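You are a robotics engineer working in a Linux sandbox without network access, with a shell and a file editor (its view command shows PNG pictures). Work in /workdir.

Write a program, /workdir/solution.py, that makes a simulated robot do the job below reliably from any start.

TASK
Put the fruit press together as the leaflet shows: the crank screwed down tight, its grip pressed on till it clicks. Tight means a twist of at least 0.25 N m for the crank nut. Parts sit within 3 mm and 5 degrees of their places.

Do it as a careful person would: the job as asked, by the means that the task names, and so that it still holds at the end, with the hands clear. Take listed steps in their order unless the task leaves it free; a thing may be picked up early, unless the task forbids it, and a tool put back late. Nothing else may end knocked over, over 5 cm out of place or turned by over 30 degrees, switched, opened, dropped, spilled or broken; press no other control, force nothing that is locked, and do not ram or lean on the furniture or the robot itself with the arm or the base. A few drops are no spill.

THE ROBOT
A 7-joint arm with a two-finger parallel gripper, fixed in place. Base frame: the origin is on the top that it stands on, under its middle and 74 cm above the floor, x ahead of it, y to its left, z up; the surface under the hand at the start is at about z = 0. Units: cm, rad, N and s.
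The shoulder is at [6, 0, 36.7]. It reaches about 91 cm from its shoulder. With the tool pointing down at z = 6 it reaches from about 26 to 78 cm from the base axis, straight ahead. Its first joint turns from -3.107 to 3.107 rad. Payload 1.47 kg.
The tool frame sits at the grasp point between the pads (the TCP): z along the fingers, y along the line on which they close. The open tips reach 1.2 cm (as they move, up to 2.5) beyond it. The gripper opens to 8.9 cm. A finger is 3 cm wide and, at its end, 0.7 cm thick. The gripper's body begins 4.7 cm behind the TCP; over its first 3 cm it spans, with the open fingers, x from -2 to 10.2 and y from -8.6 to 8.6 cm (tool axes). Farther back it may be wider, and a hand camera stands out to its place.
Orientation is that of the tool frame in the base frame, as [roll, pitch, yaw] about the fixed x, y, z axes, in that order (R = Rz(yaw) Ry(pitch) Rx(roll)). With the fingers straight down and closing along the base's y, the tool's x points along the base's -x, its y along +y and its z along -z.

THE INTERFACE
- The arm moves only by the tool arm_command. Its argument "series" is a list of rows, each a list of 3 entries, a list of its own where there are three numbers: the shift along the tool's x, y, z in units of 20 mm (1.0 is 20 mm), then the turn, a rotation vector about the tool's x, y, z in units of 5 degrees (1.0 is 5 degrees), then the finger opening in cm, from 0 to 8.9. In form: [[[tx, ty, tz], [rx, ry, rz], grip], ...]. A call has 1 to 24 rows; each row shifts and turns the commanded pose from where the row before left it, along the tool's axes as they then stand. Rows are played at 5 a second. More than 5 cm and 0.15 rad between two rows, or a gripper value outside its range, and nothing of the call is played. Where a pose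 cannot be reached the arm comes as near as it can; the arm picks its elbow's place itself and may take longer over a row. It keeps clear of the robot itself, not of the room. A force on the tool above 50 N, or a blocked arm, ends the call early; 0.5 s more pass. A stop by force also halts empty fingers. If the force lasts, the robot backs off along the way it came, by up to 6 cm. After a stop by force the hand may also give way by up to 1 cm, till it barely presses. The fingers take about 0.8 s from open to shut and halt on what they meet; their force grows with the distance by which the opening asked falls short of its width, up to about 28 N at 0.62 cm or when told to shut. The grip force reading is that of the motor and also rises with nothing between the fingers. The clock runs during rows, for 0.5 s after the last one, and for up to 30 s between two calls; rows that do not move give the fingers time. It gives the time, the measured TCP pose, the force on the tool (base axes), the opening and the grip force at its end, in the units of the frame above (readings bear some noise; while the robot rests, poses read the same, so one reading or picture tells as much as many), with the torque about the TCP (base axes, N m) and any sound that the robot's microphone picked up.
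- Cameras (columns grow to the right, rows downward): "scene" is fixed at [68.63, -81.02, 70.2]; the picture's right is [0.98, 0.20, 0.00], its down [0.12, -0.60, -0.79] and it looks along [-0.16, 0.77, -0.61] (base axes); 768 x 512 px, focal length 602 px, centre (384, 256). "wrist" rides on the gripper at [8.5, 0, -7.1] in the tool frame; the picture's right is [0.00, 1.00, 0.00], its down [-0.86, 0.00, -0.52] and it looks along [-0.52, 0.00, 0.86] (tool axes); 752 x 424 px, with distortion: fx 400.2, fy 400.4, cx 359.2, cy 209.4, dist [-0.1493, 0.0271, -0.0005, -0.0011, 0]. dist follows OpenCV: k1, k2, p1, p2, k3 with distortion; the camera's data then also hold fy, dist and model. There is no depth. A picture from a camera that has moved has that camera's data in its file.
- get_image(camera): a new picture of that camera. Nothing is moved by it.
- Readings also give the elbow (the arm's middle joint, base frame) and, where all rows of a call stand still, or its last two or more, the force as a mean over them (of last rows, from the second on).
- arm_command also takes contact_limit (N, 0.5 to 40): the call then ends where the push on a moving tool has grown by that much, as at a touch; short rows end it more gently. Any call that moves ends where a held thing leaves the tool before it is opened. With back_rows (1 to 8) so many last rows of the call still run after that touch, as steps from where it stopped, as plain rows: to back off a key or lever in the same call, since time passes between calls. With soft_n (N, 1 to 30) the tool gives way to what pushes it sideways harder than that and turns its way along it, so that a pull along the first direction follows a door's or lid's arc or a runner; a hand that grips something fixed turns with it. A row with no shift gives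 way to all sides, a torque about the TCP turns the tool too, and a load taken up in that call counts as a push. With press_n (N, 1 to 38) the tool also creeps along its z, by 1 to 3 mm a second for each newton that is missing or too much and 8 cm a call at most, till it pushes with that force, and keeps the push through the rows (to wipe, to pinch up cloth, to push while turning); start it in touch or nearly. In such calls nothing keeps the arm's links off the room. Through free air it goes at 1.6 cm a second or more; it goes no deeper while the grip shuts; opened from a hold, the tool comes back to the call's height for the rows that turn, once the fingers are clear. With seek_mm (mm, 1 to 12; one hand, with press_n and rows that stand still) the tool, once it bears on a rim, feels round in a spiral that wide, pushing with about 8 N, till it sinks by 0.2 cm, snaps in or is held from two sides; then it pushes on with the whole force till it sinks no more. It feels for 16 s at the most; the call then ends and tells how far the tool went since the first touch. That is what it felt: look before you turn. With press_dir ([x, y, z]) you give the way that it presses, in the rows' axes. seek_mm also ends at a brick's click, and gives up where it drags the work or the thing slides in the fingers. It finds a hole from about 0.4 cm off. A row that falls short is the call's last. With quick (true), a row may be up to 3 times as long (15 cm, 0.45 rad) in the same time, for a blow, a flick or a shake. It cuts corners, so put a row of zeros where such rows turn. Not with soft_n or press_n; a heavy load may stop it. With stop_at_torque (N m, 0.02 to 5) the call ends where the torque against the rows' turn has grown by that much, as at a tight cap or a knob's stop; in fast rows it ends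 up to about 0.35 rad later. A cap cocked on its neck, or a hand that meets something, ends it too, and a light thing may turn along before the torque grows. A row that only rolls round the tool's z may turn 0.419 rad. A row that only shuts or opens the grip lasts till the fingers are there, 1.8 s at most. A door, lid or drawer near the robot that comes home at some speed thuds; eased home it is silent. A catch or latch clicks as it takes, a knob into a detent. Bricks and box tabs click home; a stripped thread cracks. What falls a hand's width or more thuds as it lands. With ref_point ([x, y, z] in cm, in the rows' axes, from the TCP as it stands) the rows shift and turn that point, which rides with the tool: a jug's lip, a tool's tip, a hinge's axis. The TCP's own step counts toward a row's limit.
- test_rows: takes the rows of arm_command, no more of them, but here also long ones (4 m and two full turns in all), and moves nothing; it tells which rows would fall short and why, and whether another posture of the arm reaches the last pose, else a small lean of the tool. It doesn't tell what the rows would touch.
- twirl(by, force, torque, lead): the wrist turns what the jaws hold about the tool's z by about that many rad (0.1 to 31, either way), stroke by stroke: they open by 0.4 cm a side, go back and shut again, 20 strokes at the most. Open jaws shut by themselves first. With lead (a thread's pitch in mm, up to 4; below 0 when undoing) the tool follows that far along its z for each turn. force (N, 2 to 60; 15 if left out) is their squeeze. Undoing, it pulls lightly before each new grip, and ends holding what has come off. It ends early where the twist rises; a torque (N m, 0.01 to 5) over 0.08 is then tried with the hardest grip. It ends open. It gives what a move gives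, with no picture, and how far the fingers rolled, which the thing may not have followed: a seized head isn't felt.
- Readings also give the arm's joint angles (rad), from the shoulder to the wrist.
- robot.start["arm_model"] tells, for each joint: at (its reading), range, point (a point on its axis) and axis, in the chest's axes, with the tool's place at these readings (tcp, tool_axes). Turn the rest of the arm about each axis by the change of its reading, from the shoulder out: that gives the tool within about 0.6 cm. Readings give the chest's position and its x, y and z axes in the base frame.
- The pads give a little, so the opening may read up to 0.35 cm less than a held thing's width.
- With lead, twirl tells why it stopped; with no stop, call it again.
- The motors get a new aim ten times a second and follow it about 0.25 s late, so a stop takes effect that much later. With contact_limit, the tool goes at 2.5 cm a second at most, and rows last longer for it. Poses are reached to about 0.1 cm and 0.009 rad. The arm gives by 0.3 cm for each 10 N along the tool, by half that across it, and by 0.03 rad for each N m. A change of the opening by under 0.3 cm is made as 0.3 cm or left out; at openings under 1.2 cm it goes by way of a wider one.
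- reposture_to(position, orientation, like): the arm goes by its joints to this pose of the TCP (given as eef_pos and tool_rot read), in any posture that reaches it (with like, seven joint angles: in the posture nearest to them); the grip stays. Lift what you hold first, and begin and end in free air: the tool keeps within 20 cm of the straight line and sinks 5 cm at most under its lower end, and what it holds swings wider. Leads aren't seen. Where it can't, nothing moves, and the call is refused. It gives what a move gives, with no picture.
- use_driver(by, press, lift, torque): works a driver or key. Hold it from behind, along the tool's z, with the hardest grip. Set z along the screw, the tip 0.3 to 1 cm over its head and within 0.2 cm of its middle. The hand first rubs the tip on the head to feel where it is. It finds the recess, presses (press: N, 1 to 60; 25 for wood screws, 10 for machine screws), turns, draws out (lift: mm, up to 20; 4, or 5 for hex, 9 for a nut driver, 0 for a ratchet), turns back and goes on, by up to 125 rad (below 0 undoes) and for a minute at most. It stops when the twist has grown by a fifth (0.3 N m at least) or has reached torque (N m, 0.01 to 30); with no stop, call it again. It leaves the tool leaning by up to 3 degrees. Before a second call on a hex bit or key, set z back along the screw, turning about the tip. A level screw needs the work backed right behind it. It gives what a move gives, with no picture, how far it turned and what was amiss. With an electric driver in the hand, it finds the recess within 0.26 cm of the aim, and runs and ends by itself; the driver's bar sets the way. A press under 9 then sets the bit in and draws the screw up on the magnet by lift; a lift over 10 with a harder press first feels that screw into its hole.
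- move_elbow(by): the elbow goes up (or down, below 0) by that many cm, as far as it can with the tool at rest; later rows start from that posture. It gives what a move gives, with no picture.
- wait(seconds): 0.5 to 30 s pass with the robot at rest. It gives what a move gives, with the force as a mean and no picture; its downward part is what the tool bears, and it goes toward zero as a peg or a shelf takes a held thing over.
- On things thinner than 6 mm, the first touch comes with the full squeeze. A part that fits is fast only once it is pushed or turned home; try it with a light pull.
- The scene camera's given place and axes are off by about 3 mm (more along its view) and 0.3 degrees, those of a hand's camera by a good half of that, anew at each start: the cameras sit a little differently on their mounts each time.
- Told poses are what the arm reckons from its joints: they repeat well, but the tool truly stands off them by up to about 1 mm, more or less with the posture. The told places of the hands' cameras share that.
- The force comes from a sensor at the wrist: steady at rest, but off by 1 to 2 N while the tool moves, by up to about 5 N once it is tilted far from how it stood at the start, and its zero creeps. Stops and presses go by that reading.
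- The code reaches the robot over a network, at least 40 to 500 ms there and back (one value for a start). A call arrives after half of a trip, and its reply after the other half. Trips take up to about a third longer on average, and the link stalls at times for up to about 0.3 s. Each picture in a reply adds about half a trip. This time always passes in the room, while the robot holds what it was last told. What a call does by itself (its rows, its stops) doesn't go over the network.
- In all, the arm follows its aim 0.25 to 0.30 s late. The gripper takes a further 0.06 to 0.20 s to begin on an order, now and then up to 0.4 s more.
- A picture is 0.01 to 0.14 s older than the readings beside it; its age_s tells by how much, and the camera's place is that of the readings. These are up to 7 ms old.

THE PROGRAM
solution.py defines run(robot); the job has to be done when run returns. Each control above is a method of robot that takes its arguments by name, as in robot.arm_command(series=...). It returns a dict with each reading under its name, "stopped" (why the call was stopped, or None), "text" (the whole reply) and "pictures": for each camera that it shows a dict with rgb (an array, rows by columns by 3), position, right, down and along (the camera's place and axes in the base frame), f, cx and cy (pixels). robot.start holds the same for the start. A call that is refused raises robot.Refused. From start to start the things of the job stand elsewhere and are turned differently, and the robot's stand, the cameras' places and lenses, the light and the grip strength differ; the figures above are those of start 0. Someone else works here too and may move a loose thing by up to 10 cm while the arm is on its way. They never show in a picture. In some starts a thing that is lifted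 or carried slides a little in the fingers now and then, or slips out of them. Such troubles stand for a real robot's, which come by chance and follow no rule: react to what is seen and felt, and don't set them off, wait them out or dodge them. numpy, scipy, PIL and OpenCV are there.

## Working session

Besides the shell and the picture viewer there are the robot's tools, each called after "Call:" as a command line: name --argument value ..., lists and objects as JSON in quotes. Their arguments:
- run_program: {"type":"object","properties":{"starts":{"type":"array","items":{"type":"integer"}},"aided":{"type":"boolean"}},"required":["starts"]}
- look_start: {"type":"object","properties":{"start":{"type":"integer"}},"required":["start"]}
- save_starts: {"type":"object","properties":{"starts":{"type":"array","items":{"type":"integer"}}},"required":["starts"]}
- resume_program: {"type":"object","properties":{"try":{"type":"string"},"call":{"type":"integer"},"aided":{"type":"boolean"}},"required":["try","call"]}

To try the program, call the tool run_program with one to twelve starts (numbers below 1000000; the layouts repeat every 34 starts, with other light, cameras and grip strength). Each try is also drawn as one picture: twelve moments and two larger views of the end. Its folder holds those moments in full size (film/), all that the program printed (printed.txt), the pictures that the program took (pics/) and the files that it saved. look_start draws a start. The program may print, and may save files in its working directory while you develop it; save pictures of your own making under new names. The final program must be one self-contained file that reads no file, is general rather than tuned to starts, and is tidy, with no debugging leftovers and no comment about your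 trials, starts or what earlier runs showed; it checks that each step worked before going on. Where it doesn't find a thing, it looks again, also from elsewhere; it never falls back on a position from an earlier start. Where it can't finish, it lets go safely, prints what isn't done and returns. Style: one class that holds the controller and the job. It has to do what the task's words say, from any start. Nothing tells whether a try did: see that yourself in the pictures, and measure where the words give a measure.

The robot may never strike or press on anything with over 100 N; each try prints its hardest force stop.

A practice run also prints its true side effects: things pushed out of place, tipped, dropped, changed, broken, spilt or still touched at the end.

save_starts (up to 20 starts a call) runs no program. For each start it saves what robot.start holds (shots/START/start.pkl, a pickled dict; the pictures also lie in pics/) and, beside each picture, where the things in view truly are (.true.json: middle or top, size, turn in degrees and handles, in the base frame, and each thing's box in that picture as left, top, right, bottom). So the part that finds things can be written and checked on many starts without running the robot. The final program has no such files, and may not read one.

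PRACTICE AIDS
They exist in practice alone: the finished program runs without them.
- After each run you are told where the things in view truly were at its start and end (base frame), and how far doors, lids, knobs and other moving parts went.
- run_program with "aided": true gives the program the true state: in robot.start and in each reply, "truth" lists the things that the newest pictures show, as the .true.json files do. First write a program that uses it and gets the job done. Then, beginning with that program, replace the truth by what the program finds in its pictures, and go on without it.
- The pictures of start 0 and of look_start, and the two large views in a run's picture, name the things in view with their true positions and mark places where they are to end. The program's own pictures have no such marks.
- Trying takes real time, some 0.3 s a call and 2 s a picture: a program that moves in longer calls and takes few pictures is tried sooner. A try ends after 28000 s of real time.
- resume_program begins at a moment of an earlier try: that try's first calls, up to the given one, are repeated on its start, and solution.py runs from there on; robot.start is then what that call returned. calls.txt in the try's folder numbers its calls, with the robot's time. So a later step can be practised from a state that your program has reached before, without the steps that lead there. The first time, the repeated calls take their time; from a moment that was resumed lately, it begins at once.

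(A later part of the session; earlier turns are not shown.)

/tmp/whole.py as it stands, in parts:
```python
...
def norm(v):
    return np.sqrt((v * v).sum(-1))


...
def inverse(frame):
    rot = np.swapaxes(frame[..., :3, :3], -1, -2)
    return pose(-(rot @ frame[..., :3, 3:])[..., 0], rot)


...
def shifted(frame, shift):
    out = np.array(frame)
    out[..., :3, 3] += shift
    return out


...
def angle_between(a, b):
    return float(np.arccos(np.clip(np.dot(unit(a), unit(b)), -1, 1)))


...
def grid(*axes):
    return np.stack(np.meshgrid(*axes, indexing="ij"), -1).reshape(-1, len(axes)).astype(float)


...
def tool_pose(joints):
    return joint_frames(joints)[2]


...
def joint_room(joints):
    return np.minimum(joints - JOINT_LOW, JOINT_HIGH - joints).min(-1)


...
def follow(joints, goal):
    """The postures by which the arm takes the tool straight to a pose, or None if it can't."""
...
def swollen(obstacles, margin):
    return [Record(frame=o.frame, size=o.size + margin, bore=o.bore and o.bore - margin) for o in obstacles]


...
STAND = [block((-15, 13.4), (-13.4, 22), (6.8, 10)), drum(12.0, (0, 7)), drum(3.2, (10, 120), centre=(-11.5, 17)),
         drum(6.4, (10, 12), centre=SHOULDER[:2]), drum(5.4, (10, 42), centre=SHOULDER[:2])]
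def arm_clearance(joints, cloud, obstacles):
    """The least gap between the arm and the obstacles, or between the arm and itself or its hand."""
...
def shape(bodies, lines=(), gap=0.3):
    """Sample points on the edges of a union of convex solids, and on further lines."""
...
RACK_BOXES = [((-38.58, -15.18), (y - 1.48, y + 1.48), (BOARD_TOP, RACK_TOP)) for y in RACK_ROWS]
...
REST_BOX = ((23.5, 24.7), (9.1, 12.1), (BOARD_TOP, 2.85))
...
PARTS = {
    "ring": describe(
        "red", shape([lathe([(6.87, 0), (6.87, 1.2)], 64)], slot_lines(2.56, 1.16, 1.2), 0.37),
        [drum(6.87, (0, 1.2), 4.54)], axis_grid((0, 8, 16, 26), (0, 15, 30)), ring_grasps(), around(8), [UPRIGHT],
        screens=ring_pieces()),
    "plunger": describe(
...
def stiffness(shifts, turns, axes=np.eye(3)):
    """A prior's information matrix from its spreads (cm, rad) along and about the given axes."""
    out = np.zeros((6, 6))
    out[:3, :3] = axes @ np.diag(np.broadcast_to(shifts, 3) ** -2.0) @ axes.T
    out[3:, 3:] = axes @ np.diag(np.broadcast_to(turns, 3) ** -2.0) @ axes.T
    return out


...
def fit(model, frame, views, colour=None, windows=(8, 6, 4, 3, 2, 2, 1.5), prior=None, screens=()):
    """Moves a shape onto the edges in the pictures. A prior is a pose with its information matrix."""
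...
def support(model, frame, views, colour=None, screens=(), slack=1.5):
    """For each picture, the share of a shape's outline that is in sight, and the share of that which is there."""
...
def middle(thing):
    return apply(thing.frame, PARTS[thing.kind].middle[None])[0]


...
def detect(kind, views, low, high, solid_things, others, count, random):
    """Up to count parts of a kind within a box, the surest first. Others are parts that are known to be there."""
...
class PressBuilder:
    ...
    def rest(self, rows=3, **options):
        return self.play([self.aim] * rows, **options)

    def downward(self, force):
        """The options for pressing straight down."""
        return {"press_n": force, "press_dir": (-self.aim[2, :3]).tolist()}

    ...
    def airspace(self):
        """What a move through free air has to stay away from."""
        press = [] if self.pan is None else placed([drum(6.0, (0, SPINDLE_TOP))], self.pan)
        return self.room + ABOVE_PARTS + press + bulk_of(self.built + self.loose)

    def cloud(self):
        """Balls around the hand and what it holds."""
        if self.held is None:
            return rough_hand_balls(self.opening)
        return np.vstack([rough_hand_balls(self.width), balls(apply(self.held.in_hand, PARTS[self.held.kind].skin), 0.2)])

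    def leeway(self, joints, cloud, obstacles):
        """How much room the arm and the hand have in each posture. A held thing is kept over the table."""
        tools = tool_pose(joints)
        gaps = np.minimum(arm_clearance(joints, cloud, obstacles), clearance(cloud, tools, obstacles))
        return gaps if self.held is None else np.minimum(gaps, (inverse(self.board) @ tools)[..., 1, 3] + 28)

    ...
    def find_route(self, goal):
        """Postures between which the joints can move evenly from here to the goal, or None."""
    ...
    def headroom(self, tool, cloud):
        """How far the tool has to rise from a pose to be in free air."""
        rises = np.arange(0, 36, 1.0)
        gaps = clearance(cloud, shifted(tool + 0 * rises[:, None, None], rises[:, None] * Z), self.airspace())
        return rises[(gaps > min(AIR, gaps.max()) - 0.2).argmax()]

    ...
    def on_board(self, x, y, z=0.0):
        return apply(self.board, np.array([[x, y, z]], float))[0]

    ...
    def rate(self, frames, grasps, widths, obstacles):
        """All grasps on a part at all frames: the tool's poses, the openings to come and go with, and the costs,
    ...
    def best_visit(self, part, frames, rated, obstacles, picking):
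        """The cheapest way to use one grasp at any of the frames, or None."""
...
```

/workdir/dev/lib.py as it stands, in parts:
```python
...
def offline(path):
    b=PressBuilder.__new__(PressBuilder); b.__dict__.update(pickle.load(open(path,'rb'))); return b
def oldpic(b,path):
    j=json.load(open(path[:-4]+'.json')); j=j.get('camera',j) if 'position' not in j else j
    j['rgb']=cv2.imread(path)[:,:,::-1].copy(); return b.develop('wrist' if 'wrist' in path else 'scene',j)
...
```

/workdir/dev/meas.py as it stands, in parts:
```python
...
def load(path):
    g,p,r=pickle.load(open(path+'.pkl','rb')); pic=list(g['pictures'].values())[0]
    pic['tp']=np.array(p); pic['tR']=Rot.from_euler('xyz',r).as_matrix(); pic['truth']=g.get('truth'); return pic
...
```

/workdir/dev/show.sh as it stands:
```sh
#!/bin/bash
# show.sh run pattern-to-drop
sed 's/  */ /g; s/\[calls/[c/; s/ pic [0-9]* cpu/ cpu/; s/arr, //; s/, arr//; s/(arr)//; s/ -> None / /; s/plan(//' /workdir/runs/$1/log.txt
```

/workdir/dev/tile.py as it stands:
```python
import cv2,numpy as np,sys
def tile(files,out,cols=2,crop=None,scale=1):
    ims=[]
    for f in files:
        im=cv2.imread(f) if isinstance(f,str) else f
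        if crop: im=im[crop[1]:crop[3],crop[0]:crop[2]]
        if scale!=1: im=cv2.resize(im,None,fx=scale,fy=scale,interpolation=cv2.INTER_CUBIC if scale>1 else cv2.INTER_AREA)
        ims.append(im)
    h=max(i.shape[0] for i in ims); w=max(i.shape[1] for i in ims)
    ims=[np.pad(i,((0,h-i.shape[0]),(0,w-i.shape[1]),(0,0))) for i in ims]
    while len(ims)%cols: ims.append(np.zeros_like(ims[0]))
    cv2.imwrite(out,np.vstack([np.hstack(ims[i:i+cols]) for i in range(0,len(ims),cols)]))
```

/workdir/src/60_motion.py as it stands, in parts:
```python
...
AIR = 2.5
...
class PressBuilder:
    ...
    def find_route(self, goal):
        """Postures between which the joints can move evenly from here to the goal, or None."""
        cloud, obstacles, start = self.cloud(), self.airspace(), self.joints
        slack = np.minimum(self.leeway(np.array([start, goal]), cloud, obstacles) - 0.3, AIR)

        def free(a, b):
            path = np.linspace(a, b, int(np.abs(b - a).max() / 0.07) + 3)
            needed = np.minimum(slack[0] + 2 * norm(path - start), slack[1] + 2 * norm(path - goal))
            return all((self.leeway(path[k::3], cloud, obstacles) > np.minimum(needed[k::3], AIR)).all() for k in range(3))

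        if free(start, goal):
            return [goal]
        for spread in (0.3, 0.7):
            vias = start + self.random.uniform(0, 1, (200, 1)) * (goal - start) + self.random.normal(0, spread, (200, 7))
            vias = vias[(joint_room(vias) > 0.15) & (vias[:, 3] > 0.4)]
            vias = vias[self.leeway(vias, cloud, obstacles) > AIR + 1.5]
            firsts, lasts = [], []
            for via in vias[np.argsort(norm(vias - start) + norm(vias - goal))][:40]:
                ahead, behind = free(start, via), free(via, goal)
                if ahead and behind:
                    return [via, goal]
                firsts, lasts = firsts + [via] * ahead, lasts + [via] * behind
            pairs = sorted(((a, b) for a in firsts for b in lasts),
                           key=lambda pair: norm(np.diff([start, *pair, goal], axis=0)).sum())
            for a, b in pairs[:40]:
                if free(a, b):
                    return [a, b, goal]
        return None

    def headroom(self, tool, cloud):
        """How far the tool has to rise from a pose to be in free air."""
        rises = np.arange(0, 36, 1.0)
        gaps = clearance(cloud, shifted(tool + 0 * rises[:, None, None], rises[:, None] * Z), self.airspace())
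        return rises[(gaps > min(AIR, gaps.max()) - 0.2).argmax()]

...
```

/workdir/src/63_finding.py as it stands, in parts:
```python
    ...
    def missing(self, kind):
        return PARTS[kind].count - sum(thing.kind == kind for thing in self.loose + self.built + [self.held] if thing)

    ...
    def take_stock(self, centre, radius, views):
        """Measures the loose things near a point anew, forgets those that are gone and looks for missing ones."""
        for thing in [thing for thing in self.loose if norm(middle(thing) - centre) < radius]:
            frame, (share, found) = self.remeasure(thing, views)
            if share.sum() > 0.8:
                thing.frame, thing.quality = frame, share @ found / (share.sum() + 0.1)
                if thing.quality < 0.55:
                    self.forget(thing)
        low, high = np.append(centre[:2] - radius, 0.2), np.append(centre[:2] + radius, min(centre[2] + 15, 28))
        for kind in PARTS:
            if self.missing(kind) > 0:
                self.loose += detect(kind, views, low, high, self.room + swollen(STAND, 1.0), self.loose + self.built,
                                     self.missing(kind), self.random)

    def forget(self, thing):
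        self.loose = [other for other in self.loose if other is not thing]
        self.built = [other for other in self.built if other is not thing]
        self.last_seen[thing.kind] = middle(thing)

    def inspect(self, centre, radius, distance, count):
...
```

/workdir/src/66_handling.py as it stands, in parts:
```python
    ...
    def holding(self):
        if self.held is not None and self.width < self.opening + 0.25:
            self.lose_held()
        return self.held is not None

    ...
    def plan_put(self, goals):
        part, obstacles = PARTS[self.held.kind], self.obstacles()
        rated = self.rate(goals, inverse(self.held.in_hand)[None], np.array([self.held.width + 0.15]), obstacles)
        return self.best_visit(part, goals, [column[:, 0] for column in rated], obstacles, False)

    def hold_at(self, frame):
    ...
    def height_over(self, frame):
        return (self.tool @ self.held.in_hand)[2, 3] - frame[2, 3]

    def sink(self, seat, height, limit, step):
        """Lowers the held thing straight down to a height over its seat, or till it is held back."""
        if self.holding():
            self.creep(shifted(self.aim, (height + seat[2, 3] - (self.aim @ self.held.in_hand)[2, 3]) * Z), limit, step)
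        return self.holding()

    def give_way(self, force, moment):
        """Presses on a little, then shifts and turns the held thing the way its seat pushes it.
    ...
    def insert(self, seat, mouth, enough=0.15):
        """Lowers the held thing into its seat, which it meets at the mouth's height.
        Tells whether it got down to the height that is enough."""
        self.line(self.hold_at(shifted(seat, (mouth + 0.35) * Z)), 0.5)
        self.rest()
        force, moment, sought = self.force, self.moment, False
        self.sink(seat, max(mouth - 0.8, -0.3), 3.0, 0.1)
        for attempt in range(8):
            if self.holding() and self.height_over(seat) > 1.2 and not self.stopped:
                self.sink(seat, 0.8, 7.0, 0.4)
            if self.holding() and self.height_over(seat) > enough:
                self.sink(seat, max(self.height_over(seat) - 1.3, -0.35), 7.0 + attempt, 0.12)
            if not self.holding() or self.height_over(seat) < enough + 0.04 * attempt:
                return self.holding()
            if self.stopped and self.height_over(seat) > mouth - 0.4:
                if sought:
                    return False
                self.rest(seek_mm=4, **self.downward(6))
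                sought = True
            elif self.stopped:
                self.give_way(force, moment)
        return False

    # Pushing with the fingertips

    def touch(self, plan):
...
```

View /workdir/dev/a.png

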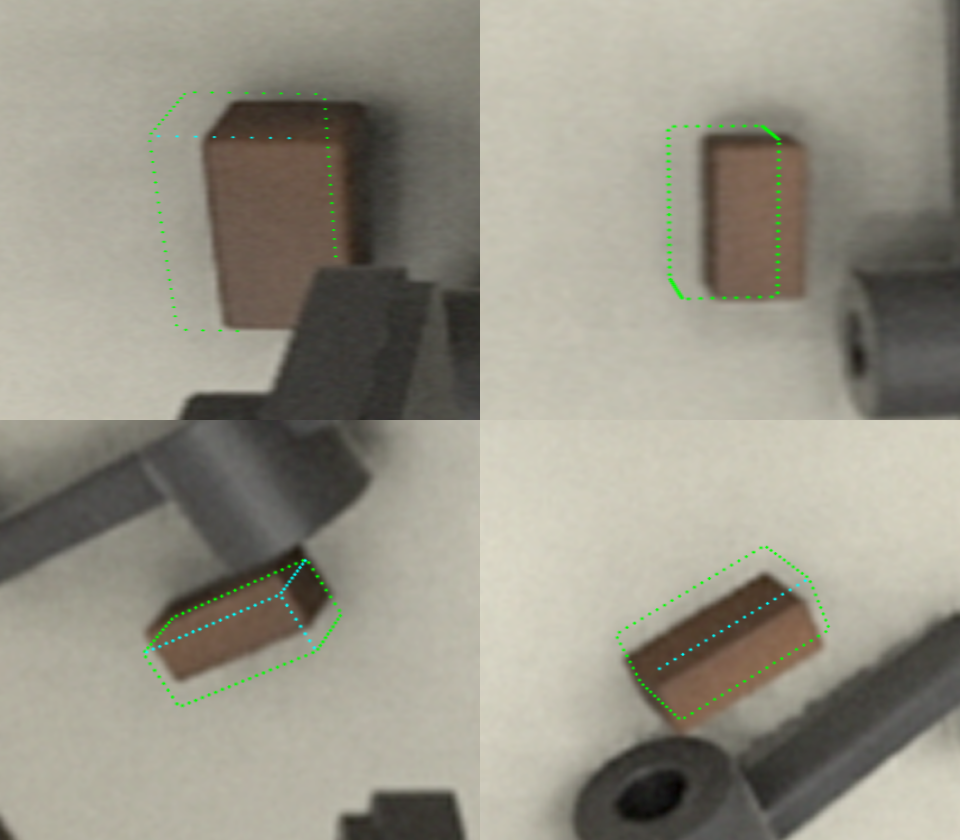

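```bash
cd /workdir; cat > dev/t14.py <<'E'
exec(open('/workdir/dev/lib.py').read())
for s in (0,1,2,3,5,6):
    run=f'029_start{s}'
    b=offline(glob.glob(f'/workdir/runs/{run}/state_end_*.pkl')[0]); b.width=8.9
    P=sorted(glob.glob(f'/workdir/runs/{run}/pics/*wrist.png'),key=lambda p:int(os.path.basename(p).split('_')[0]))
    for name,box in (('rest',REST_BOX),('rack0',RACK_BOXES[0]),('rack1',RACK_BOXES[1])):
        c=b.on_board(*np.mean(box,1)); V=[]
        for p in P:
            j=json.load(open(p[:-4]+'.json')); j=j.get('camera',j) if 'position' not in j else j
            d=c-np.array(j['position'])
            if 15<norm(d)<36 and angle_between(d,np.array(j['along']))<.4: V.append(p)
        V=[oldpic(b,p) for p in V[::max(1,len(V)//8)]]
        for v in V: v.screens=[v.hand]
        R=shape([grid(*box)],gap=.15)
        f=fit(R,b.board,V,windows=(10,8,6,4,3,2,2),prior=(b.board,stiffness(1,1e-4))); print(s,name,len(V),(inverse(b.board)@f)[:3,3],support(R,f,V)[:,1].mean().round(2))
E
python3 dev/t14.py
```

```text
0 rest 10 [ 0.361 -0.106 -0.018] 0.9
0 rack0 9 [-0.033 -0.032 -0.078] 0.85
0 rack1 12 [-0.014 -0.05  -0.036] 0.95
1 rest 4 [ 0.389 -0.12  -0.049] 0.93
1 rack0 9 [ 0.02  -0.043 -0.11 ] 0.81
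1 rack1 6 [-0.007  0.001 -0.049] 0.8
2 rest 5 [ 0.378 -0.103 -0.066] 0.91
2 rack0 12 [-0.055  0.009 -0.077] 0.79
2 rack1 10 [-0.039  0.029 -0.059] 0.86
3 rest 10 [ 0.344 -0.064 -0.019] 0.81
3 rack0 13 [ 0.015 -0.043 -0.034] 0.92
3 rack1 13 [-0.024 -0.03  -0.049] 0.83
5 rest 5 [ 0.413 -0.177 -0.057] 0.91
5 rack0 15 [ 0.009  0.044 -0.048] 0.89
5 rack1 8 [ 0.023  0.072 -0.028] 0.89
6 rest 10 [ 0.446 -0.153  0.037] 0.85
6 rack0 9 [-0.026 -0.03   0.014] 0.8
6 rack1 11 [ 0.015 -0.012 -0.049] 0.79
```

```bash
cd /workdir; sed -i 's/^REST_BOX = .*/REST_BOX = ((23.88, 25.1), (9.0, 12.0), (BOARD_TOP, 2.85))/' src/33_fixtures.py; dev/show.sh 029_start3 | awk '{ if (match($0,/\[c [0-9]+/)) c=substr($0,RSTART+3,RLENGTH-3)+0; if (c>=198 && c<=735) print }' | grep -B12 -A3 "lay_down" | cut -c1-190
```

```text
 sight(stave[-17.95 -2.09 1.91] t90 q0.91) -> [ 0. -0.03 -0.08] [c 419-419 cpu 0] 
 close_on(3.30) -> True [c 420-422 cpu 0] 
 measure_held() -> True [c 425-425 cpu 0] q0.97 w3.28 moved [ 0.13 -0.02 0.03] [-0.03 -0.75 0.3 ]
 take(stave g33 w3.3 c4.4 tilt 15/75 open 5.5/5.5)) -> True [c 415-425 cpu 0] 
 bring_over(2.30) [c 426-425 cpu 0] 
 bring_over(2.30) [c 426-425 cpu 0] 
 bring_over(2.30) [c 426-425 cpu 0] 
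 measure_held() -> True [c 426-426 cpu 0] q0.97 w3.28 moved [-0. -0. 0.] [-0. -0. 0.]
 bring_over(2.30) [c 427-426 cpu 0] 
 set_down(1.50) -> False [c 427-426 cpu 0] 
 bring_over(0.80) [c 427-426 cpu 0] 
 set_down(0.00) -> False [c 427-426 cpu 0] 
 lay_down() [c 427-435 cpu 0] 
 put_aside() [c 426-435 cpu 0] 
 inspect([ 17.95 -40.07 2. ], 17, 31, 3) [c 436-448 cpu 2] 
 search(stave) [c 436-448 cpu 2] 
--
 give_way([-0.3 0.9 -0.2], [-0.12 -0.07 0. ]) [c 653-655 cpu 0] at [-0.15 0.11 20.27] F [ 0.8 1.3 -0.8]
 sink(0.80, 7.00, 0.40) -> True [c 656-656 cpu 0] at [-0.13 0.11 20.17] F [-0.4 0.8 0.6]
 sink(-0.13, 14.00, 0.12) -> True [c 657-657 cpu 0] at [-0.13 0.11 20.17] F [-0.6 0.8 0.6]
 give_way([-0.3 0.9 -0.2], [-0.12 -0.07 0. ]) [c 658-660 cpu 0] at [-0.13 0.11 20.17] F [ 1.4 3.2 -0.4]
 insert(1.80) -> False [c 619-660 cpu 0] at [-0.13 0.11 20.17] F [ 1.4 3.2 -0.4]
 measure_held(rec) -> True [c 664-663 cpu 0] q0.85 w3.12 moved [-0.48 0.03 -0.02] [ -0.22 -31.84 -0.07]
 press [ 0.01 0.05 -0.01] share 0.87 found 0.93
 bring_over(2.60) [c 661-663 cpu 1] 
 bring_over(2.60) [c 664-663 cpu 0] 
 measure_held() -> True [c 665-665 cpu 0] q0.78 w3.12 moved [ 0. -0. -0.] [-0. 0. -0.]
 bring_over(0.80) [c 666-665 cpu 0] 
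 set_down(0.00) -> False [c 666-665 cpu 0] 
 lay_down() [c 666-672 cpu 0] 
 put_aside() [c 664-672 cpu 0] 
 inspect([ 29.93 -28.03 2. ], 17, 31, 3) [c 673-684 cpu 2] 
 search(washer) [c 673-684 cpu 2] 
```

```bash
cd /workdir; dev/show.sh 029_start3 | awk '{ if (match($0,/\[c [0-9]+/)) c=substr($0,RSTART+3,RLENGTH-3)+0; if (c>=524 && c<=735) print }' | grep -v "^ *press \[" | cut -c1-170 | head -130
```

```text
put_aside() [c 524-523 cpu 0] 
 inspect([ 35.5 -27.22 7.01], 12, 25, 2) [c 524-531 cpu 0] 
 plan_transfer(plunger[37.14 5.62 6.98] t0 q0.83) -> plunger g4 w3.2 c2.0 tilt 35/35 open 5.4/5.4) [c 532-531 cpu 1] 
 sight(plunger[37.14 5.62 6.98] t0 q0.83) -> [ 0.04 0.06 -0.03] [c 535-535 cpu 0] 
 close_on(3.20) -> True [c 536-538 cpu 0] 
 measure_held() -> True [c 541-541 cpu 0] q0.90 w3.21 moved [-0.12 -0.02 -0.1 ] [-0.02 0.79 -0.01]
 take(plunger g4 w3.2 c2.0 tilt 35/35 open 5.4/5.4)) -> True [c 532-541 cpu 0] 
 measure_held(rec) -> True [c 545-544 cpu 0] q0.92 w3.21 moved [-0. 0. -0.] [ 0. -0. 0.]
 measure_held(rec) -> True [c 548-547 cpu 0] q0.94 w3.21 moved [-0. 0. -0.] [ 0. -0. 0.]
 bring_over(16.80) -> visit(tilt 36 open 4.2) [c 542-547 cpu 1] 
 sink(15.20, 3.00, 0.10) -> True [c 550-550 cpu 0] at [ 0.02 0.04 20.87] F [0. 0.6 0.6]
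 sink(14.77, 7.00, 0.12) -> True [c 551-551 cpu 0] at [ 0.02 0.06 20.85] F [-0.5 0.7 0.3]
 call 552 arm_command {'seek_mm': 4, 'press_n': 6} F [ 0.3 0.5 -0.8] M [-0.11 -0.03 0.08] w 3.16 | None | ['the tool went since the first touch: [-0.28, 0.1, -7.18]']
 sink(0.80, 7.00, 0.40) -> True [c 553-553 cpu 0] at [-0.19 -0.07 5.71] F [-2.1 -0.1 -0.7]
 sink(-0.35, 8.00, 0.12) -> True [c 554-554 cpu 0] at [-0.16 -0.06 4.81] F [-1.5 0.3 1.4]
 insert(16.00) -> True [c 548-554 cpu 0] at [-0.16 -0.06 4.81] F [-1.5 0.3 1.4]
 let_go(4.16) -> plunger[-0.15 -0.12 10.41] t1 q1.00 [c 555-556 cpu 0] 
 seen_in True 1 [ 0. 0.04 -0.03] [ 0.01 0.91 -0.13] q0.94
 confirm(plunger[ 0. 0. 10.4] t0 q0.94) -> True [c 557-557 cpu 0] 
fit_part(plunger, 16.00) -> True [c 524-557 cpu 3] 
=== STEP 6 call 557 clock 917.0
put_aside() [c 558-557 cpu 0] 
 inspect([ 21.56 -23.39 2.99], 12, 25, 2) [c 558-565 cpu 0] 
 plan_transfer(spacer[33.4 -8.42 3.02] t0 q0.86) -> spacer g2 w4.8 c1.1 tilt 15/15 open 7.0/7.0) [c 566-565 cpu 2] 
 sight(spacer[33.4 -8.42 3.02] t0 q0.86) -> [-0.01 -0.03 -0.07] [c 570-570 cpu 0] 
 close_on(4.80) -> True [c 571-573 cpu 0] 
 measure_held() -> True [c 576-576 cpu 0] q0.87 w4.68 moved [-0.09 -0.03 0.01] [-0.13 -0.84 -0.05]
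 take(spacer g2 w4.8 c1.1 tilt 15/15 open 7.0/7.0)) -> True [c 566-576 cpu 0] 
 measure_held(rec) -> True [c 580-579 cpu 0] q0.88 w4.68 moved [-0. 0. -0.] [ 0. -0. 0.]
 measure_held(rec) -> True [c 583-582 cpu 0] q0.83 w4.68 moved [ 0. -0. 0.] [0. 0. 0.]
 bring_over(5.60) -> visit(tilt 14 open 7.0) [c 577-582 cpu 1] 
 sink(4.00, 3.00, 0.10) -> True [c 585-585 cpu 0] at [ 0.07 0.12 20.89] F [-0.2 0.9 0.3]
 sink(3.59, 7.00, 0.12) -> True [c 586-586 cpu 0] at [ 0.08 0.13 20.88] F [-0.3 1. 0.4]
 call 587 arm_command {'seek_mm': 4, 'press_n': 6} F [-0.4 1.1 0.8] M [-0.16 -0.06 0.03] w 4.68 | stopped in row 3: it sank and bears again, or is held from two sides; th
 insert(4.80) -> True [c 583-587 cpu 0] at [-0.04 -0.08 16.05] F [-0.4 1.1 0.8]
 let_go(7.03) -> spacer[-0.04 -0.09 17.55] t0 q1.00 [c 588-589 cpu 0] 
 seen_in True 1 [ 0.04 -0.06 0.11] [-0.09 1.28 -1.05] q0.89
 confirm(spacer[ 0. 0. 17.5] t0 q0.89) -> True [c 590-590 cpu 0] 
fit_part(spacer, 4.80) -> True [c 558-590 cpu 4] 
=== STEP 7 call 590 clock 975.9
put_aside() [c 591-590 cpu 0] 
 inspect([23.65 33.31 1.85], 12, 25, 3) [c 591-602 cpu 1] 
 plan_transfer(washer[-23.35 -6.39 1.83] t2 q0.62) -> washer g0 w3.4 c1.0 tilt 2/0 open 5.6/5.6) [c 603-602 cpu 1] 
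 sight(washer[-23.35 -6.39 1.83] t2 q0.62) -> [-0.04 0.01 -0.04] [c 606-606 cpu 0] 
 close_on(3.40) -> True [c 607-609 cpu 0] 
 measure_held() -> True [c 612-612 cpu 0] q0.97 w3.32 moved [-0.07 -0.03 -0.02] [0.13 1.09 0. ]
 take(washer g0 w3.4 c1.0 tilt 2/0 open 5.6/5.6)) -> True [c 603-612 cpu 0] 
 measure_held(rec) -> True [c 616-615 cpu 0] q0.92 w3.32 moved [0. 0. 0.] [ 0. -0. 0.]
 measure_held(rec) -> True [c 619-618 cpu 0] q0.85 w3.32 moved [ 0. -0. -0.] [-0. -0. -0.]
 bring_over(2.60) -> visit(tilt 1 open 5.7) [c 613-618 cpu 1] 
 sink(1.00, 3.00, 0.10) -> True [c 621-621 cpu 0] at [-0.06 0.1 20.83] F [-0.3 0.6 0.9]
 sink(0.53, 7.00, 0.12) -> True [c 622-622 cpu 0] at [-0.08 0.08 20.35] F [0. 1.1 1.1]
 give_way([-0.3 0.9 -0.2], [-0.12 -0.07 0. ]) [c 623-625 cpu 0] at [-0.08 0.07 20.35] F [0.1 1.2 0.8]
 sink(0.80, 7.00, 0.40) -> True [c 626-626 cpu 0] at [-0.08 0.08 20.35] F [0. 0.9 0.8]
 sink(0.05, 8.00, 0.12) -> True [c 627-627 cpu 0] at [-0.08 0.08 20.34] F [-0.1 1.2 0.8]
 give_way([-0.3 0.9 -0.2], [-0.12 -0.07 0. ]) [c 628-630 cpu 0] at [-0.08 0.08 20.34] F [0.2 1.1 0.8]
 sink(0.80, 7.00, 0.40) -> True [c 631-631 cpu 0] at [-0.08 0.08 20.34] F [-0.2 1. 0.9]
 sink(0.04, 9.00, 0.12) -> True [c 632-632 cpu 0] at [-0.08 0.08 20.34] F [-0.4 0.8 0.8]
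 give_way([-0.3 0.9 -0.2], [-0.12 -0.07 0. ]) [c 633-635 cpu 0] at [-0.09 0.08 20.34] F [ 3.4 0.1 -0.9]
 sink(0.80, 7.00, 0.40) -> True [c 636-636 cpu 0] at [-0.09 0.09 20.34] F [1.6 2.7 0.1]
 sink(0.04, 10.00, 0.12) -> True [c 637-637 cpu 0] at [-0.08 0.08 20.33] F [1.7 2.4 0.3]
 give_way([-0.3 0.9 -0.2], [-0.12 -0.07 0. ]) [c 638-640 cpu 0] at [-0.08 0.07 20.33] F [2.1 3. 0. ]
 sink(0.80, 7.00, 0.40) -> True [c 641-641 cpu 0] at [-0.09 0.08 20.33] F [1.8 3.1 0.1]
 sink(0.03, 11.00, 0.12) -> True [c 642-642 cpu 0] at [-0.08 0.08 20.32] F [1.7 3.3 0.4]
 give_way([-0.3 0.9 -0.2], [-0.12 -0.07 0. ]) [c 643-645 cpu 0] at [-0.08 0.08 20.32] F [2.1 3.5 0.4]
 sink(0.80, 7.00, 0.40) -> True [c 646-646 cpu 0] at [-0.09 0.07 20.32] F [0. 1.2 1. ]
 sink(0.02, 12.00, 0.12) -> True [c 647-647 cpu 0] at [-0.09 0.07 20.3 ] F [0.3 1.4 0.4]
 give_way([-0.3 0.9 -0.2], [-0.12 -0.07 0. ]) [c 648-650 cpu 0] at [-0.11 0.06 20.28] F [ 4.3 1.3 -0.8]
 sink(0.80, 7.00, 0.40) -> True [c 651-651 cpu 0] at [-0.11 0.06 20.28] F [0.7 1.2 0.8]
 sink(-0.02, 13.00, 0.12) -> True [c 652-652 cpu 0] at [-0.12 0.08 20.26] F [0.7 1.1 0.1]
 give_way([-0.3 0.9 -0.2], [-0.12 -0.07 0. ]) [c 653-655 cpu 0] at [-0.15 0.11 20.27] F [ 0.8 1.3 -0.8]
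 sink(0.80, 7.00, 0.40) -> True [c 656-656 cpu 0] at [-0.13 0.11 20.17] F [-0.4 0.8 0.6]
 sink(-0.13, 14.00, 0.12) -> True [c 657-657 cpu 0] at [-0.13 0.11 20.17] F [-0.6 0.8 0.6]
 give_way([-0.3 0.9 -0.2], [-0.12 -0.07 0. ]) [c 658-660 cpu 0] at [-0.13 0.11 20.17] F [ 1.4 3.2 -0.4]
 insert(1.80) -> False [c 619-660 cpu 0] at [-0.13 0.11 20.17] F [ 1.4 3.2 -0.4]
 measure_held(rec) -> True [c 664-663 cpu 0] q0.85 w3.12 moved [-0.48 0.03 -0.02] [ -0.22 -31.84 -0.07]
 bring_over(2.60) [c 661-663 cpu 1] 
 bring_over(2.60) [c 664-663 cpu 0] 
 measure_held() -> True [c 665-665 cpu 0] q0.78 w3.12 moved [ 0. -0. -0.] [-0. 0. -0.]
 bring_over(0.80) [c 666-665 cpu 0] 
 set_down(0.00) -> False [c 666-665 cpu 0] 
 lay_down() [c 666-672 cpu 0] 
 put_aside() [c 664-672 cpu 0] 
 inspect([ 29.93 -28.03 2. ], 17, 31, 3) [c 673-684 cpu 2] 
 search(washer) [c 673-684 cpu 2] 
 inspect([ 29.9 -27.9 1.85], 12, 25, 3) [c 685-693 cpu 1] 
 plan_transfer(washer[37.84 -0.04 1.86] t1 q0.73) -> washer g0 w3.4 c1.0 tilt 1/0 open 5.6/5.6) [c 694-693 cpu 1] 
 sight(washer[37.84 -0.04 1.86] t1 q0.73) [c 697-697 cpu 0] 
 take(washer g0 w3.4 c1.0 tilt 1/0 open 5.6/5.6)) -> False [c 694-697 cpu 0] 
 put_aside() [c 698-697 cpu 0] 
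 inspect([ 29.89 -27.91 1.86], 14, 25, 3) [c 698-709 cpu 0] 
 plan_transfer(washer[37.81 -0.06 1.86] t1 q0.70) -> washer g0 w3.4 c1.1 tilt 1/0 open 5.6/5.6) [c 710-709 cpu 0] 
 sight(washer[37.81 -0.06 1.86] t1 q0.70) -> [ 0.01 -0.06 -0.05] [c 713-713 cpu 0] 
 close_on(3.40) -> True [c 714-716 cpu 0] 
 measure_held() -> True [c 719-719 cpu 0] q0.96 w3.32 moved [-0.12 -0.02 0.02] [-0.57 1.18 0.01]
 take(washer g0 w3.4 c1.1 tilt 1/0 open 5.6/5.6)) -> True [c 710-719 cpu 0] 
 measure_held(rec) -> True [c 723-722 cpu 0] q0.92 w3.32 moved [-0. 0. -0.] [-0. -0. 0.]
 measure_held(rec) -> True [c 726-725 cpu 0] q0.84 w3.32 moved [ 0. 0. -0.] [-0. 0. 0.]
 bring_over(2.60) -> visit(tilt 1 open 5.7) [c 720-725 cpu 1] 
 sink(1.00, 3.00, 0.10) -> True [c 728-728 cpu 0] at [-0.06 0.1 20.85] F [-0.3 0.6 0.4]
 sink(0.55, 7.00, 0.12) -> True [c 729-729 cpu 0] at [-0.06 0.13 20.85] F [ 0. 0.9 -0.3]
 call 730 arm_command {'seek_mm': 4, 'press_n': 6} F [-0.6 1. 0.7] M [-0.16 -0.1 0. ] w 3.16 | stopped in row 3: it sank and bears again, or is held from two sides; the c
 insert(1.80) -> True [c 726-730 cpu 0] at [-0.03 0.01 18.9 ] F [-0.6 1. 0.7]
 let_go(5.67) -> washer[-0.03 0.01 19.3 ] t0 q1.00 [c 731-732 cpu 0] 
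 seen_in True 1 [-0.1 -0.08 -0.13] [-0.93 0.64 0.07] q0.90
 confirm(washer[ 0. 0. 19.4] t0 q0.90) -> True [c 733-733 cpu 0] 
fit_part(washer, 1.80) -> True [c 591-733 cpu 11] 
=== STEP 8 call 733 clock 1174.8
put_aside() [c 734-733 cpu 0] 
 inspect([ 33.96 -18.08 2. ], 17, 31, 3) [c 734-743 cpu 2] 
 search(nut) [c 734-762 cpu 4] 
fit_part(nut, 0.00, <bound method PressBuilder.put_nut of <<run_path>.PressBuilder object at 0x7f9fa57b5a90>>) -> True [c 734-811 cpu 8] 
 crank True 1 [ 0.01 0.04 20.77] yaw -57 call 814
```

```bash
cd /workdir; ls runs/029_start5/ | grep c_stave; cat > dev/t15.py <<'E'
exec(open('/workdir/dev/lib.py').read())
b=offline('/workdir/runs/029_start5/state_c_stave_258.pkl')
print(b.joints,b.tool[:3,3],b.headroom(b.tool,b.cloud()))
b.joints=np.array([-0.93,-0.32,0.01,2.9,2.27,0.12,0.76]); b.tool=b.aim=tool_pose(b.joints); print(b.tool)
print(b.leeway(b.joints[None],b.cloud(),b.airspace()),arm_clearance(b.joints,b.cloud(),[]))
G=[[-1.33,-0.03,1.15,2.37,-0.09,0.77,-1.68],[-0.87,0.06,0.52,2.26,0.11,0.81,-1.48],[-0.31,0.14,0.13,2.17,-0.14,0.87,-1.13],[-0.24,0.04,-0.12,2.26,0.14,0.89,-2.02],[-0.56,0.06,-0.03,2.27,0.13,0.82,1.41],[-0.74,0.09,0.38,2.25,0.01,0.71,-0.38]]
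for g in G:
    t=time.time(); r=b.find_route(np.array(g)); print(None if r is None else len(r), None if r is None else norm(np.diff([b.joints,*r],axis=0)).sum().round(1), norm(b.joints-g).round(1), round(time.time()-t,1))
E
python3 dev/t15.py; for s in 0 1 2 3 5 6; do grep -A1 "bring_over.*visit" runs/029_start$s/log.txt | grep "sink(" | sed 's/.*sink(\([-0-9.]*\),.*at \[\(.*\)\] F.*/\1 \2/' | awk '{printf "%s:%s ",$1,$4}'; echo; done
```

```text
state_c_stave_114.pkl
state_c_stave_150.pkl
state_c_stave_197.pkl
state_c_stave_209.pkl
state_c_stave_223.pkl
state_c_stave_258.pkl
state_c_stave_291.pkl
state_c_stave_311.pkl
state_c_stave_360.pkl
state_c_stave_380.pkl
state_c_stave_403.pkl
state_c_stave_51.pkl
state_c_stave_81.pkl
[-0.93  -0.321  0.01   2.899  2.271  0.117  0.761] [ 22.27 -27.39  18.3 ] 0.0
[[ -0.567   0.703   0.43   22.287]
 [  0.564   0.711  -0.419 -27.311]
 [ -0.601   0.006  -0.8    18.23 ]
 [  0.      0.      0.      1.   ]]
[2.466] 4.0945707342719695
None None 3.7 0.4
None None 3.3 0.4
None None 3.3 0.4
None None 3.7 0.4
None None 2.5 0.4
None None 2.7 0.4
sink(arr,:0.10) sink(arr,:0.10) sink(arr,:0.10) sink(arr,:0.10) sink(arr,:0.10) sink(arr,:0.10) sink(arr,:0.10) sink(arr,:0.10) sink(arr,:0.10) sink(arr,:0.10) sink(arr,:0.10) sink(arr,:0.10) sink(arr,:0.10) sink(arr,:0.08) sink(arr,:0.08) 
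sink(arr,:0.10) sink(arr,:0.10) sink(arr,:0.10) sink(arr,:0.10) sink(arr,:0.10) sink(arr,:0.10) sink(arr,:0.10) sink(arr,:0.10) sink(arr,:0.10) sink(arr,:0.10) sink(arr,:0.10) sink(arr,:0.10) sink(arr,:0.10) sink(arr,:0.08) sink(arr,:0.08) 
sink(arr,:0.10) sink(arr,:0.10) sink(arr,:0.10) sink(arr,:0.10) sink(arr,:0.10) sink(arr,:0.10) sink(arr,:0.10) sink(arr,:0.10) sink(arr,:0.10) sink(arr,:0.10) sink(arr,:0.10) sink(arr,:0.10) sink(arr,:0.10) sink(arr,:0.08) sink(arr,:0.08) 
sink(arr,:0.10) sink(arr,:0.10) sink(arr,:0.10) sink(arr,:0.10) sink(arr,:0.10) sink(arr,:0.10) sink(arr,:0.10) sink(arr,:0.10) sink(arr,:0.10) sink(arr,:0.10) sink(arr,:0.10) sink(arr,:0.10) sink(arr,:0.10) sink(arr,:0.10) sink(arr,:0.10) sink(arr,:0.08) sink(arr,:0.08) 
sink(arr,:0.10) sink(arr,:0.10) sink(arr,:0.10) sink(arr,:0.10) sink(arr,:0.10) sink(arr,:0.10) sink(arr,:0.10) sink(arr,:0.10) sink(arr,:0.10) sink(arr,:0.10) sink(arr,:0.10) sink(arr,:0.10) sink(arr,:0.08) sink(arr,:0.08) 
sink(arr,:0.10) sink(arr,:0.10) sink(arr,:0.10) sink(arr,:0.10) sink(arr,:0.10) sink(arr,:0.10) sink(arr,:0.10) sink(arr,:0.10) sink(arr,:0.10) sink(arr,:0.10) sink(arr,:0.10) sink(arr,:0.10) sink(arr,:0.10) sink(arr,:0.08) sink(arr,:0.08) 
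```

```bash
cd /workdir; python3 - <<'E'
p='src/60_motion.py'; s=open(p).read()
a=s.index('        if free(start, goal):'); b=s.index('    def headroom')
s=s[:a]+'''        def extend(ways, via):
            nearest = sorted(ways[1:], key=lambda way: norm(way[-1] - via))[:2]
            return next((way + [via] for way in ways[:1] + nearest if free(way[-1], via)), None)

        if free(start, goal):
            return [goal]
        trees = [[start]], [[goal]]
        lifts = [follow(end, shifted(tool_pose(end), 6 * Z)) for end in (start, goal)]
        vias = [lift[-1] for lift in lifts if lift is not None]
        for spread in (0.3, 0.6, 0.9):
            some = start + self.random.uniform(0, 1, (200, 1)) * (goal - start) + self.random.normal(0, spread, (200, 7))
            some = some[(joint_room(some) > 0.15) & (some[:, 3] > 0.4)]
            some = some[self.leeway(some, cloud, obstacles) > AIR + 1.5]
            vias += list(some[np.argsort(norm(some - start) + norm(some - goal))][:30])
        for via in vias:
            ways = [extend(tree, via) for tree in trees]
            if all(ways):
                return ways[0][1:] + ways[1][-2::-1]
            for tree, way in zip(trees, ways):
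                tree += [way] if way else []
        return None

'''+s[b:]
open(p,'w').write(s)
E
python3 dev/t15.py;  for s in 0 1 2 3 5 6; do grep -A1 "bring_over.*visit" runs/029_start$s/log.txt | grep "sink(" | sed 's/.*sink(arr, \([-0-9.]*\),.*at \[\(.*\)\] F.*/\1 \2/' | awk '{printf "%s:%s ",$1,$4}'; echo; done
```

```text
[-0.93  -0.321  0.01   2.899  2.271  0.117  0.761] [ 22.27 -27.39  18.3 ] 0.0
[[ -0.567   0.703   0.43   22.287]
 [  0.564   0.711  -0.419 -27.311]
 [ -0.601   0.006  -0.8    18.23 ]
 [  0.      0.      0.      1.   ]]
[2.466] 4.0945707342719695
2 5.6 3.7 0.0
2 5.1 3.3 0.0
2 4.8 3.3 0.0
2 5.2 3.7 0.0
2 3.8 2.5 0.0
2 4.4 2.7 0.0
0.70:11.35 0.70:10.84 0.70:11.3 0.70:10.87 0.70:7.71 0.70:10.88 0.70:10.92 0.70:10.92 0.70:10.91 0.70:14.63 15.20:19.92 4.00:20.5 1.00:20.07 -0.50:20.85 1.25:23.51 
0.70:10.86 0.70:10.88 0.70:10.9 0.70:10.99 0.70:10.96 0.70:10.81 0.70:11.26 0.70:10.82 0.70:10.86 0.70:14.66 15.20:20.03 4.00:19.88 1.00:19.97 -0.50:20.78 1.25:24.29 
0.70:11. 0.70:10.87 0.70:10.96 0.70:10.91 0.70:10.95 0.70:10.91 0.70:10.9 0.70:11.37 0.70:10.9 0.70:14.68 15.20:20.09 4.00:19.96 1.00:20.02 -0.50:20.72 1.25:23.56 
0.70:11.37 0.70:10.87 0.70:11.48 0.70:11.45 0.70:7.68 0.70:11.4 0.70:7.75 0.70:10.95 0.70:10.89 0.70:11.44 0.70:14.66 15.20:20.87 4.00:20.89 1.00:20.83 1.00:20.85 -0.50:21.01 1.25:24.37 
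0.70:10.92 0.70:10.88 0.70:10.82 0.70:10.88 0.70:10.84 0.70:10.86 0.70:10.91 0.70:10.93 0.70:14.56 15.20:19.93 4.00:20.06 1.00:19.98 -0.50:20.87 1.25:23.89 
0.70:10.9 0.70:10.86 0.70:11.69 0.70:10.84 0.70:7.66 0.70:10.89 0.70:11.45 0.70:11.43 0.70:11.49 0.70:14.57 15.20:20.04 4.00:20.8 1.00:20. -0.50:20.88 1.25:23.68 
```

```bash
cd /workdir; python3 - <<'E'
p='src/66_handling.py'; s=open(p).read()
a=s.index('        force, moment, sought = self.force, self.moment, False'); b=s.index('    # Pushing with the fingertips')
s=s[:a]+'''        force, moment, sought = self.force, self.moment, False
        self.sink(seat, max(mouth - 0.8, -0.3), 3.0, 0.1)
        for attempt in range(9):
            if not self.holding() or self.height_over(seat) < enough + 0.04 * attempt:
                return self.holding()
            depth = mouth - self.height_over(seat)
            if self.stopped and not sought and depth < min(0.15 + 0.25 * attempt, 0.9):
                self.rest(seek_mm=4, **self.downward(6))
                sought = True
            elif self.stopped and attempt:
                if depth < 0.4:
                    return False
                self.give_way(force, moment)
            if self.holding() and self.height_over(seat) > 1.2 and mouth - self.height_over(seat) > 0.6:
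                self.sink(seat, 0.8, 7.0, 0.4)
            if self.holding() and self.height_over(seat) > enough:
                self.sink(seat, max(self.height_over(seat) - 1.3, -0.35), 7.0 + attempt, 0.12)
        return False

'''+s[b:]
s=s.replace('''        part, obstacles = PARTS[self.held.kind], self.obstacles()
        rated = self.rate(goals, inverse(self.held.in_hand)[None], np.array([self.held.width + 0.15]), obstacles)
        return self.best_visit(part, goals, [column[:, 0] for column in rated], obstacles, False)
''','''        """How to bring the held thing to one of the goals, if need be with hardly any room; or None."""
        for squeeze in (0, 0.15):
            obstacles = swollen(self.obstacles(), -squeeze)
            rated = self.rate(goals, inverse(self.held.in_hand)[None], np.array([self.held.width + 0.15]), obstacles)
            visit = self.best_visit(PARTS[self.held.kind], goals, [column[:, 0] for column in rated], obstacles, False)
            if visit:
                return visit
        return None
''')
open(p,'w').write(s)

p='src/63_finding.py'; s=open(p).read()
s=s.replace('''            if self.missing(kind) > 0:
                self.loose += detect(kind, views, low, high, self.room + swollen(STAND, 1.0), self.loose + self.built,
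                                     self.missing(kind), self.random)

    def forget(self, thing):
        self.loose = [other for other in self.loose if other is not thing]
        self.built = [other for other in self.built if other is not thing]
        self.last_seen[thing.kind] = middle(thing)
''','''            wanted = self.missing(kind) + len(self.doubtful(kind))
            if wanted > 0:
                self.loose += detect(kind, views, low, high, self.room + swollen(STAND, 1.0), self.loose + self.built,
                                     wanted, self.random)
                for thing in self.doubtful(kind)[:max(-self.missing(kind), 0)]:
                    self.drop_from_lists(thing)

    def drop_from_lists(self, thing):
        self.loose = [other for other in self.loose if other is not thing]
        self.built = [other for other in self.built if other is not thing]

    def forget(self, thing):
        """Gives up a thing that isn't where it was. If it had been seen well, the search for it will begin there."""
        self.drop_from_lists(thing)
        if thing.quality > SURE:
            self.last_seen[thing.kind] = middle(thing)
''')
open(p,'w').write(s)
E
grep -n "forget\|last_seen" src/*.py
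```

```text
src/60_motion.py:28:        self.last_seen, self.unseen = {}, {}
src/60_motion.py:48:            self.last_seen[self.held.kind] = np.append(self.tool[:2, 3], 2)
src/63_finding.py:15:        """Measures the loose things near a point anew, forgets those that are gone and looks for missing ones."""
src/63_finding.py:21:                    self.forget(thing)
src/63_finding.py:35:    def forget(self, thing):
src/63_finding.py:39:            self.last_seen[thing.kind] = middle(thing)
src/63_finding.py:55:        start = self.last_seen.get(kind, self.on_board(-28 if kind in ("stave", "washer", "grip") else 28, 4, 2))
src/66_handling.py:44:        self.forget(thing)
src/70_job.py:86:        self.forget(thing)
src/70_job.py:146:            self.forget(thing)
src/72_crank.py:35:                self.forget(nut)
```

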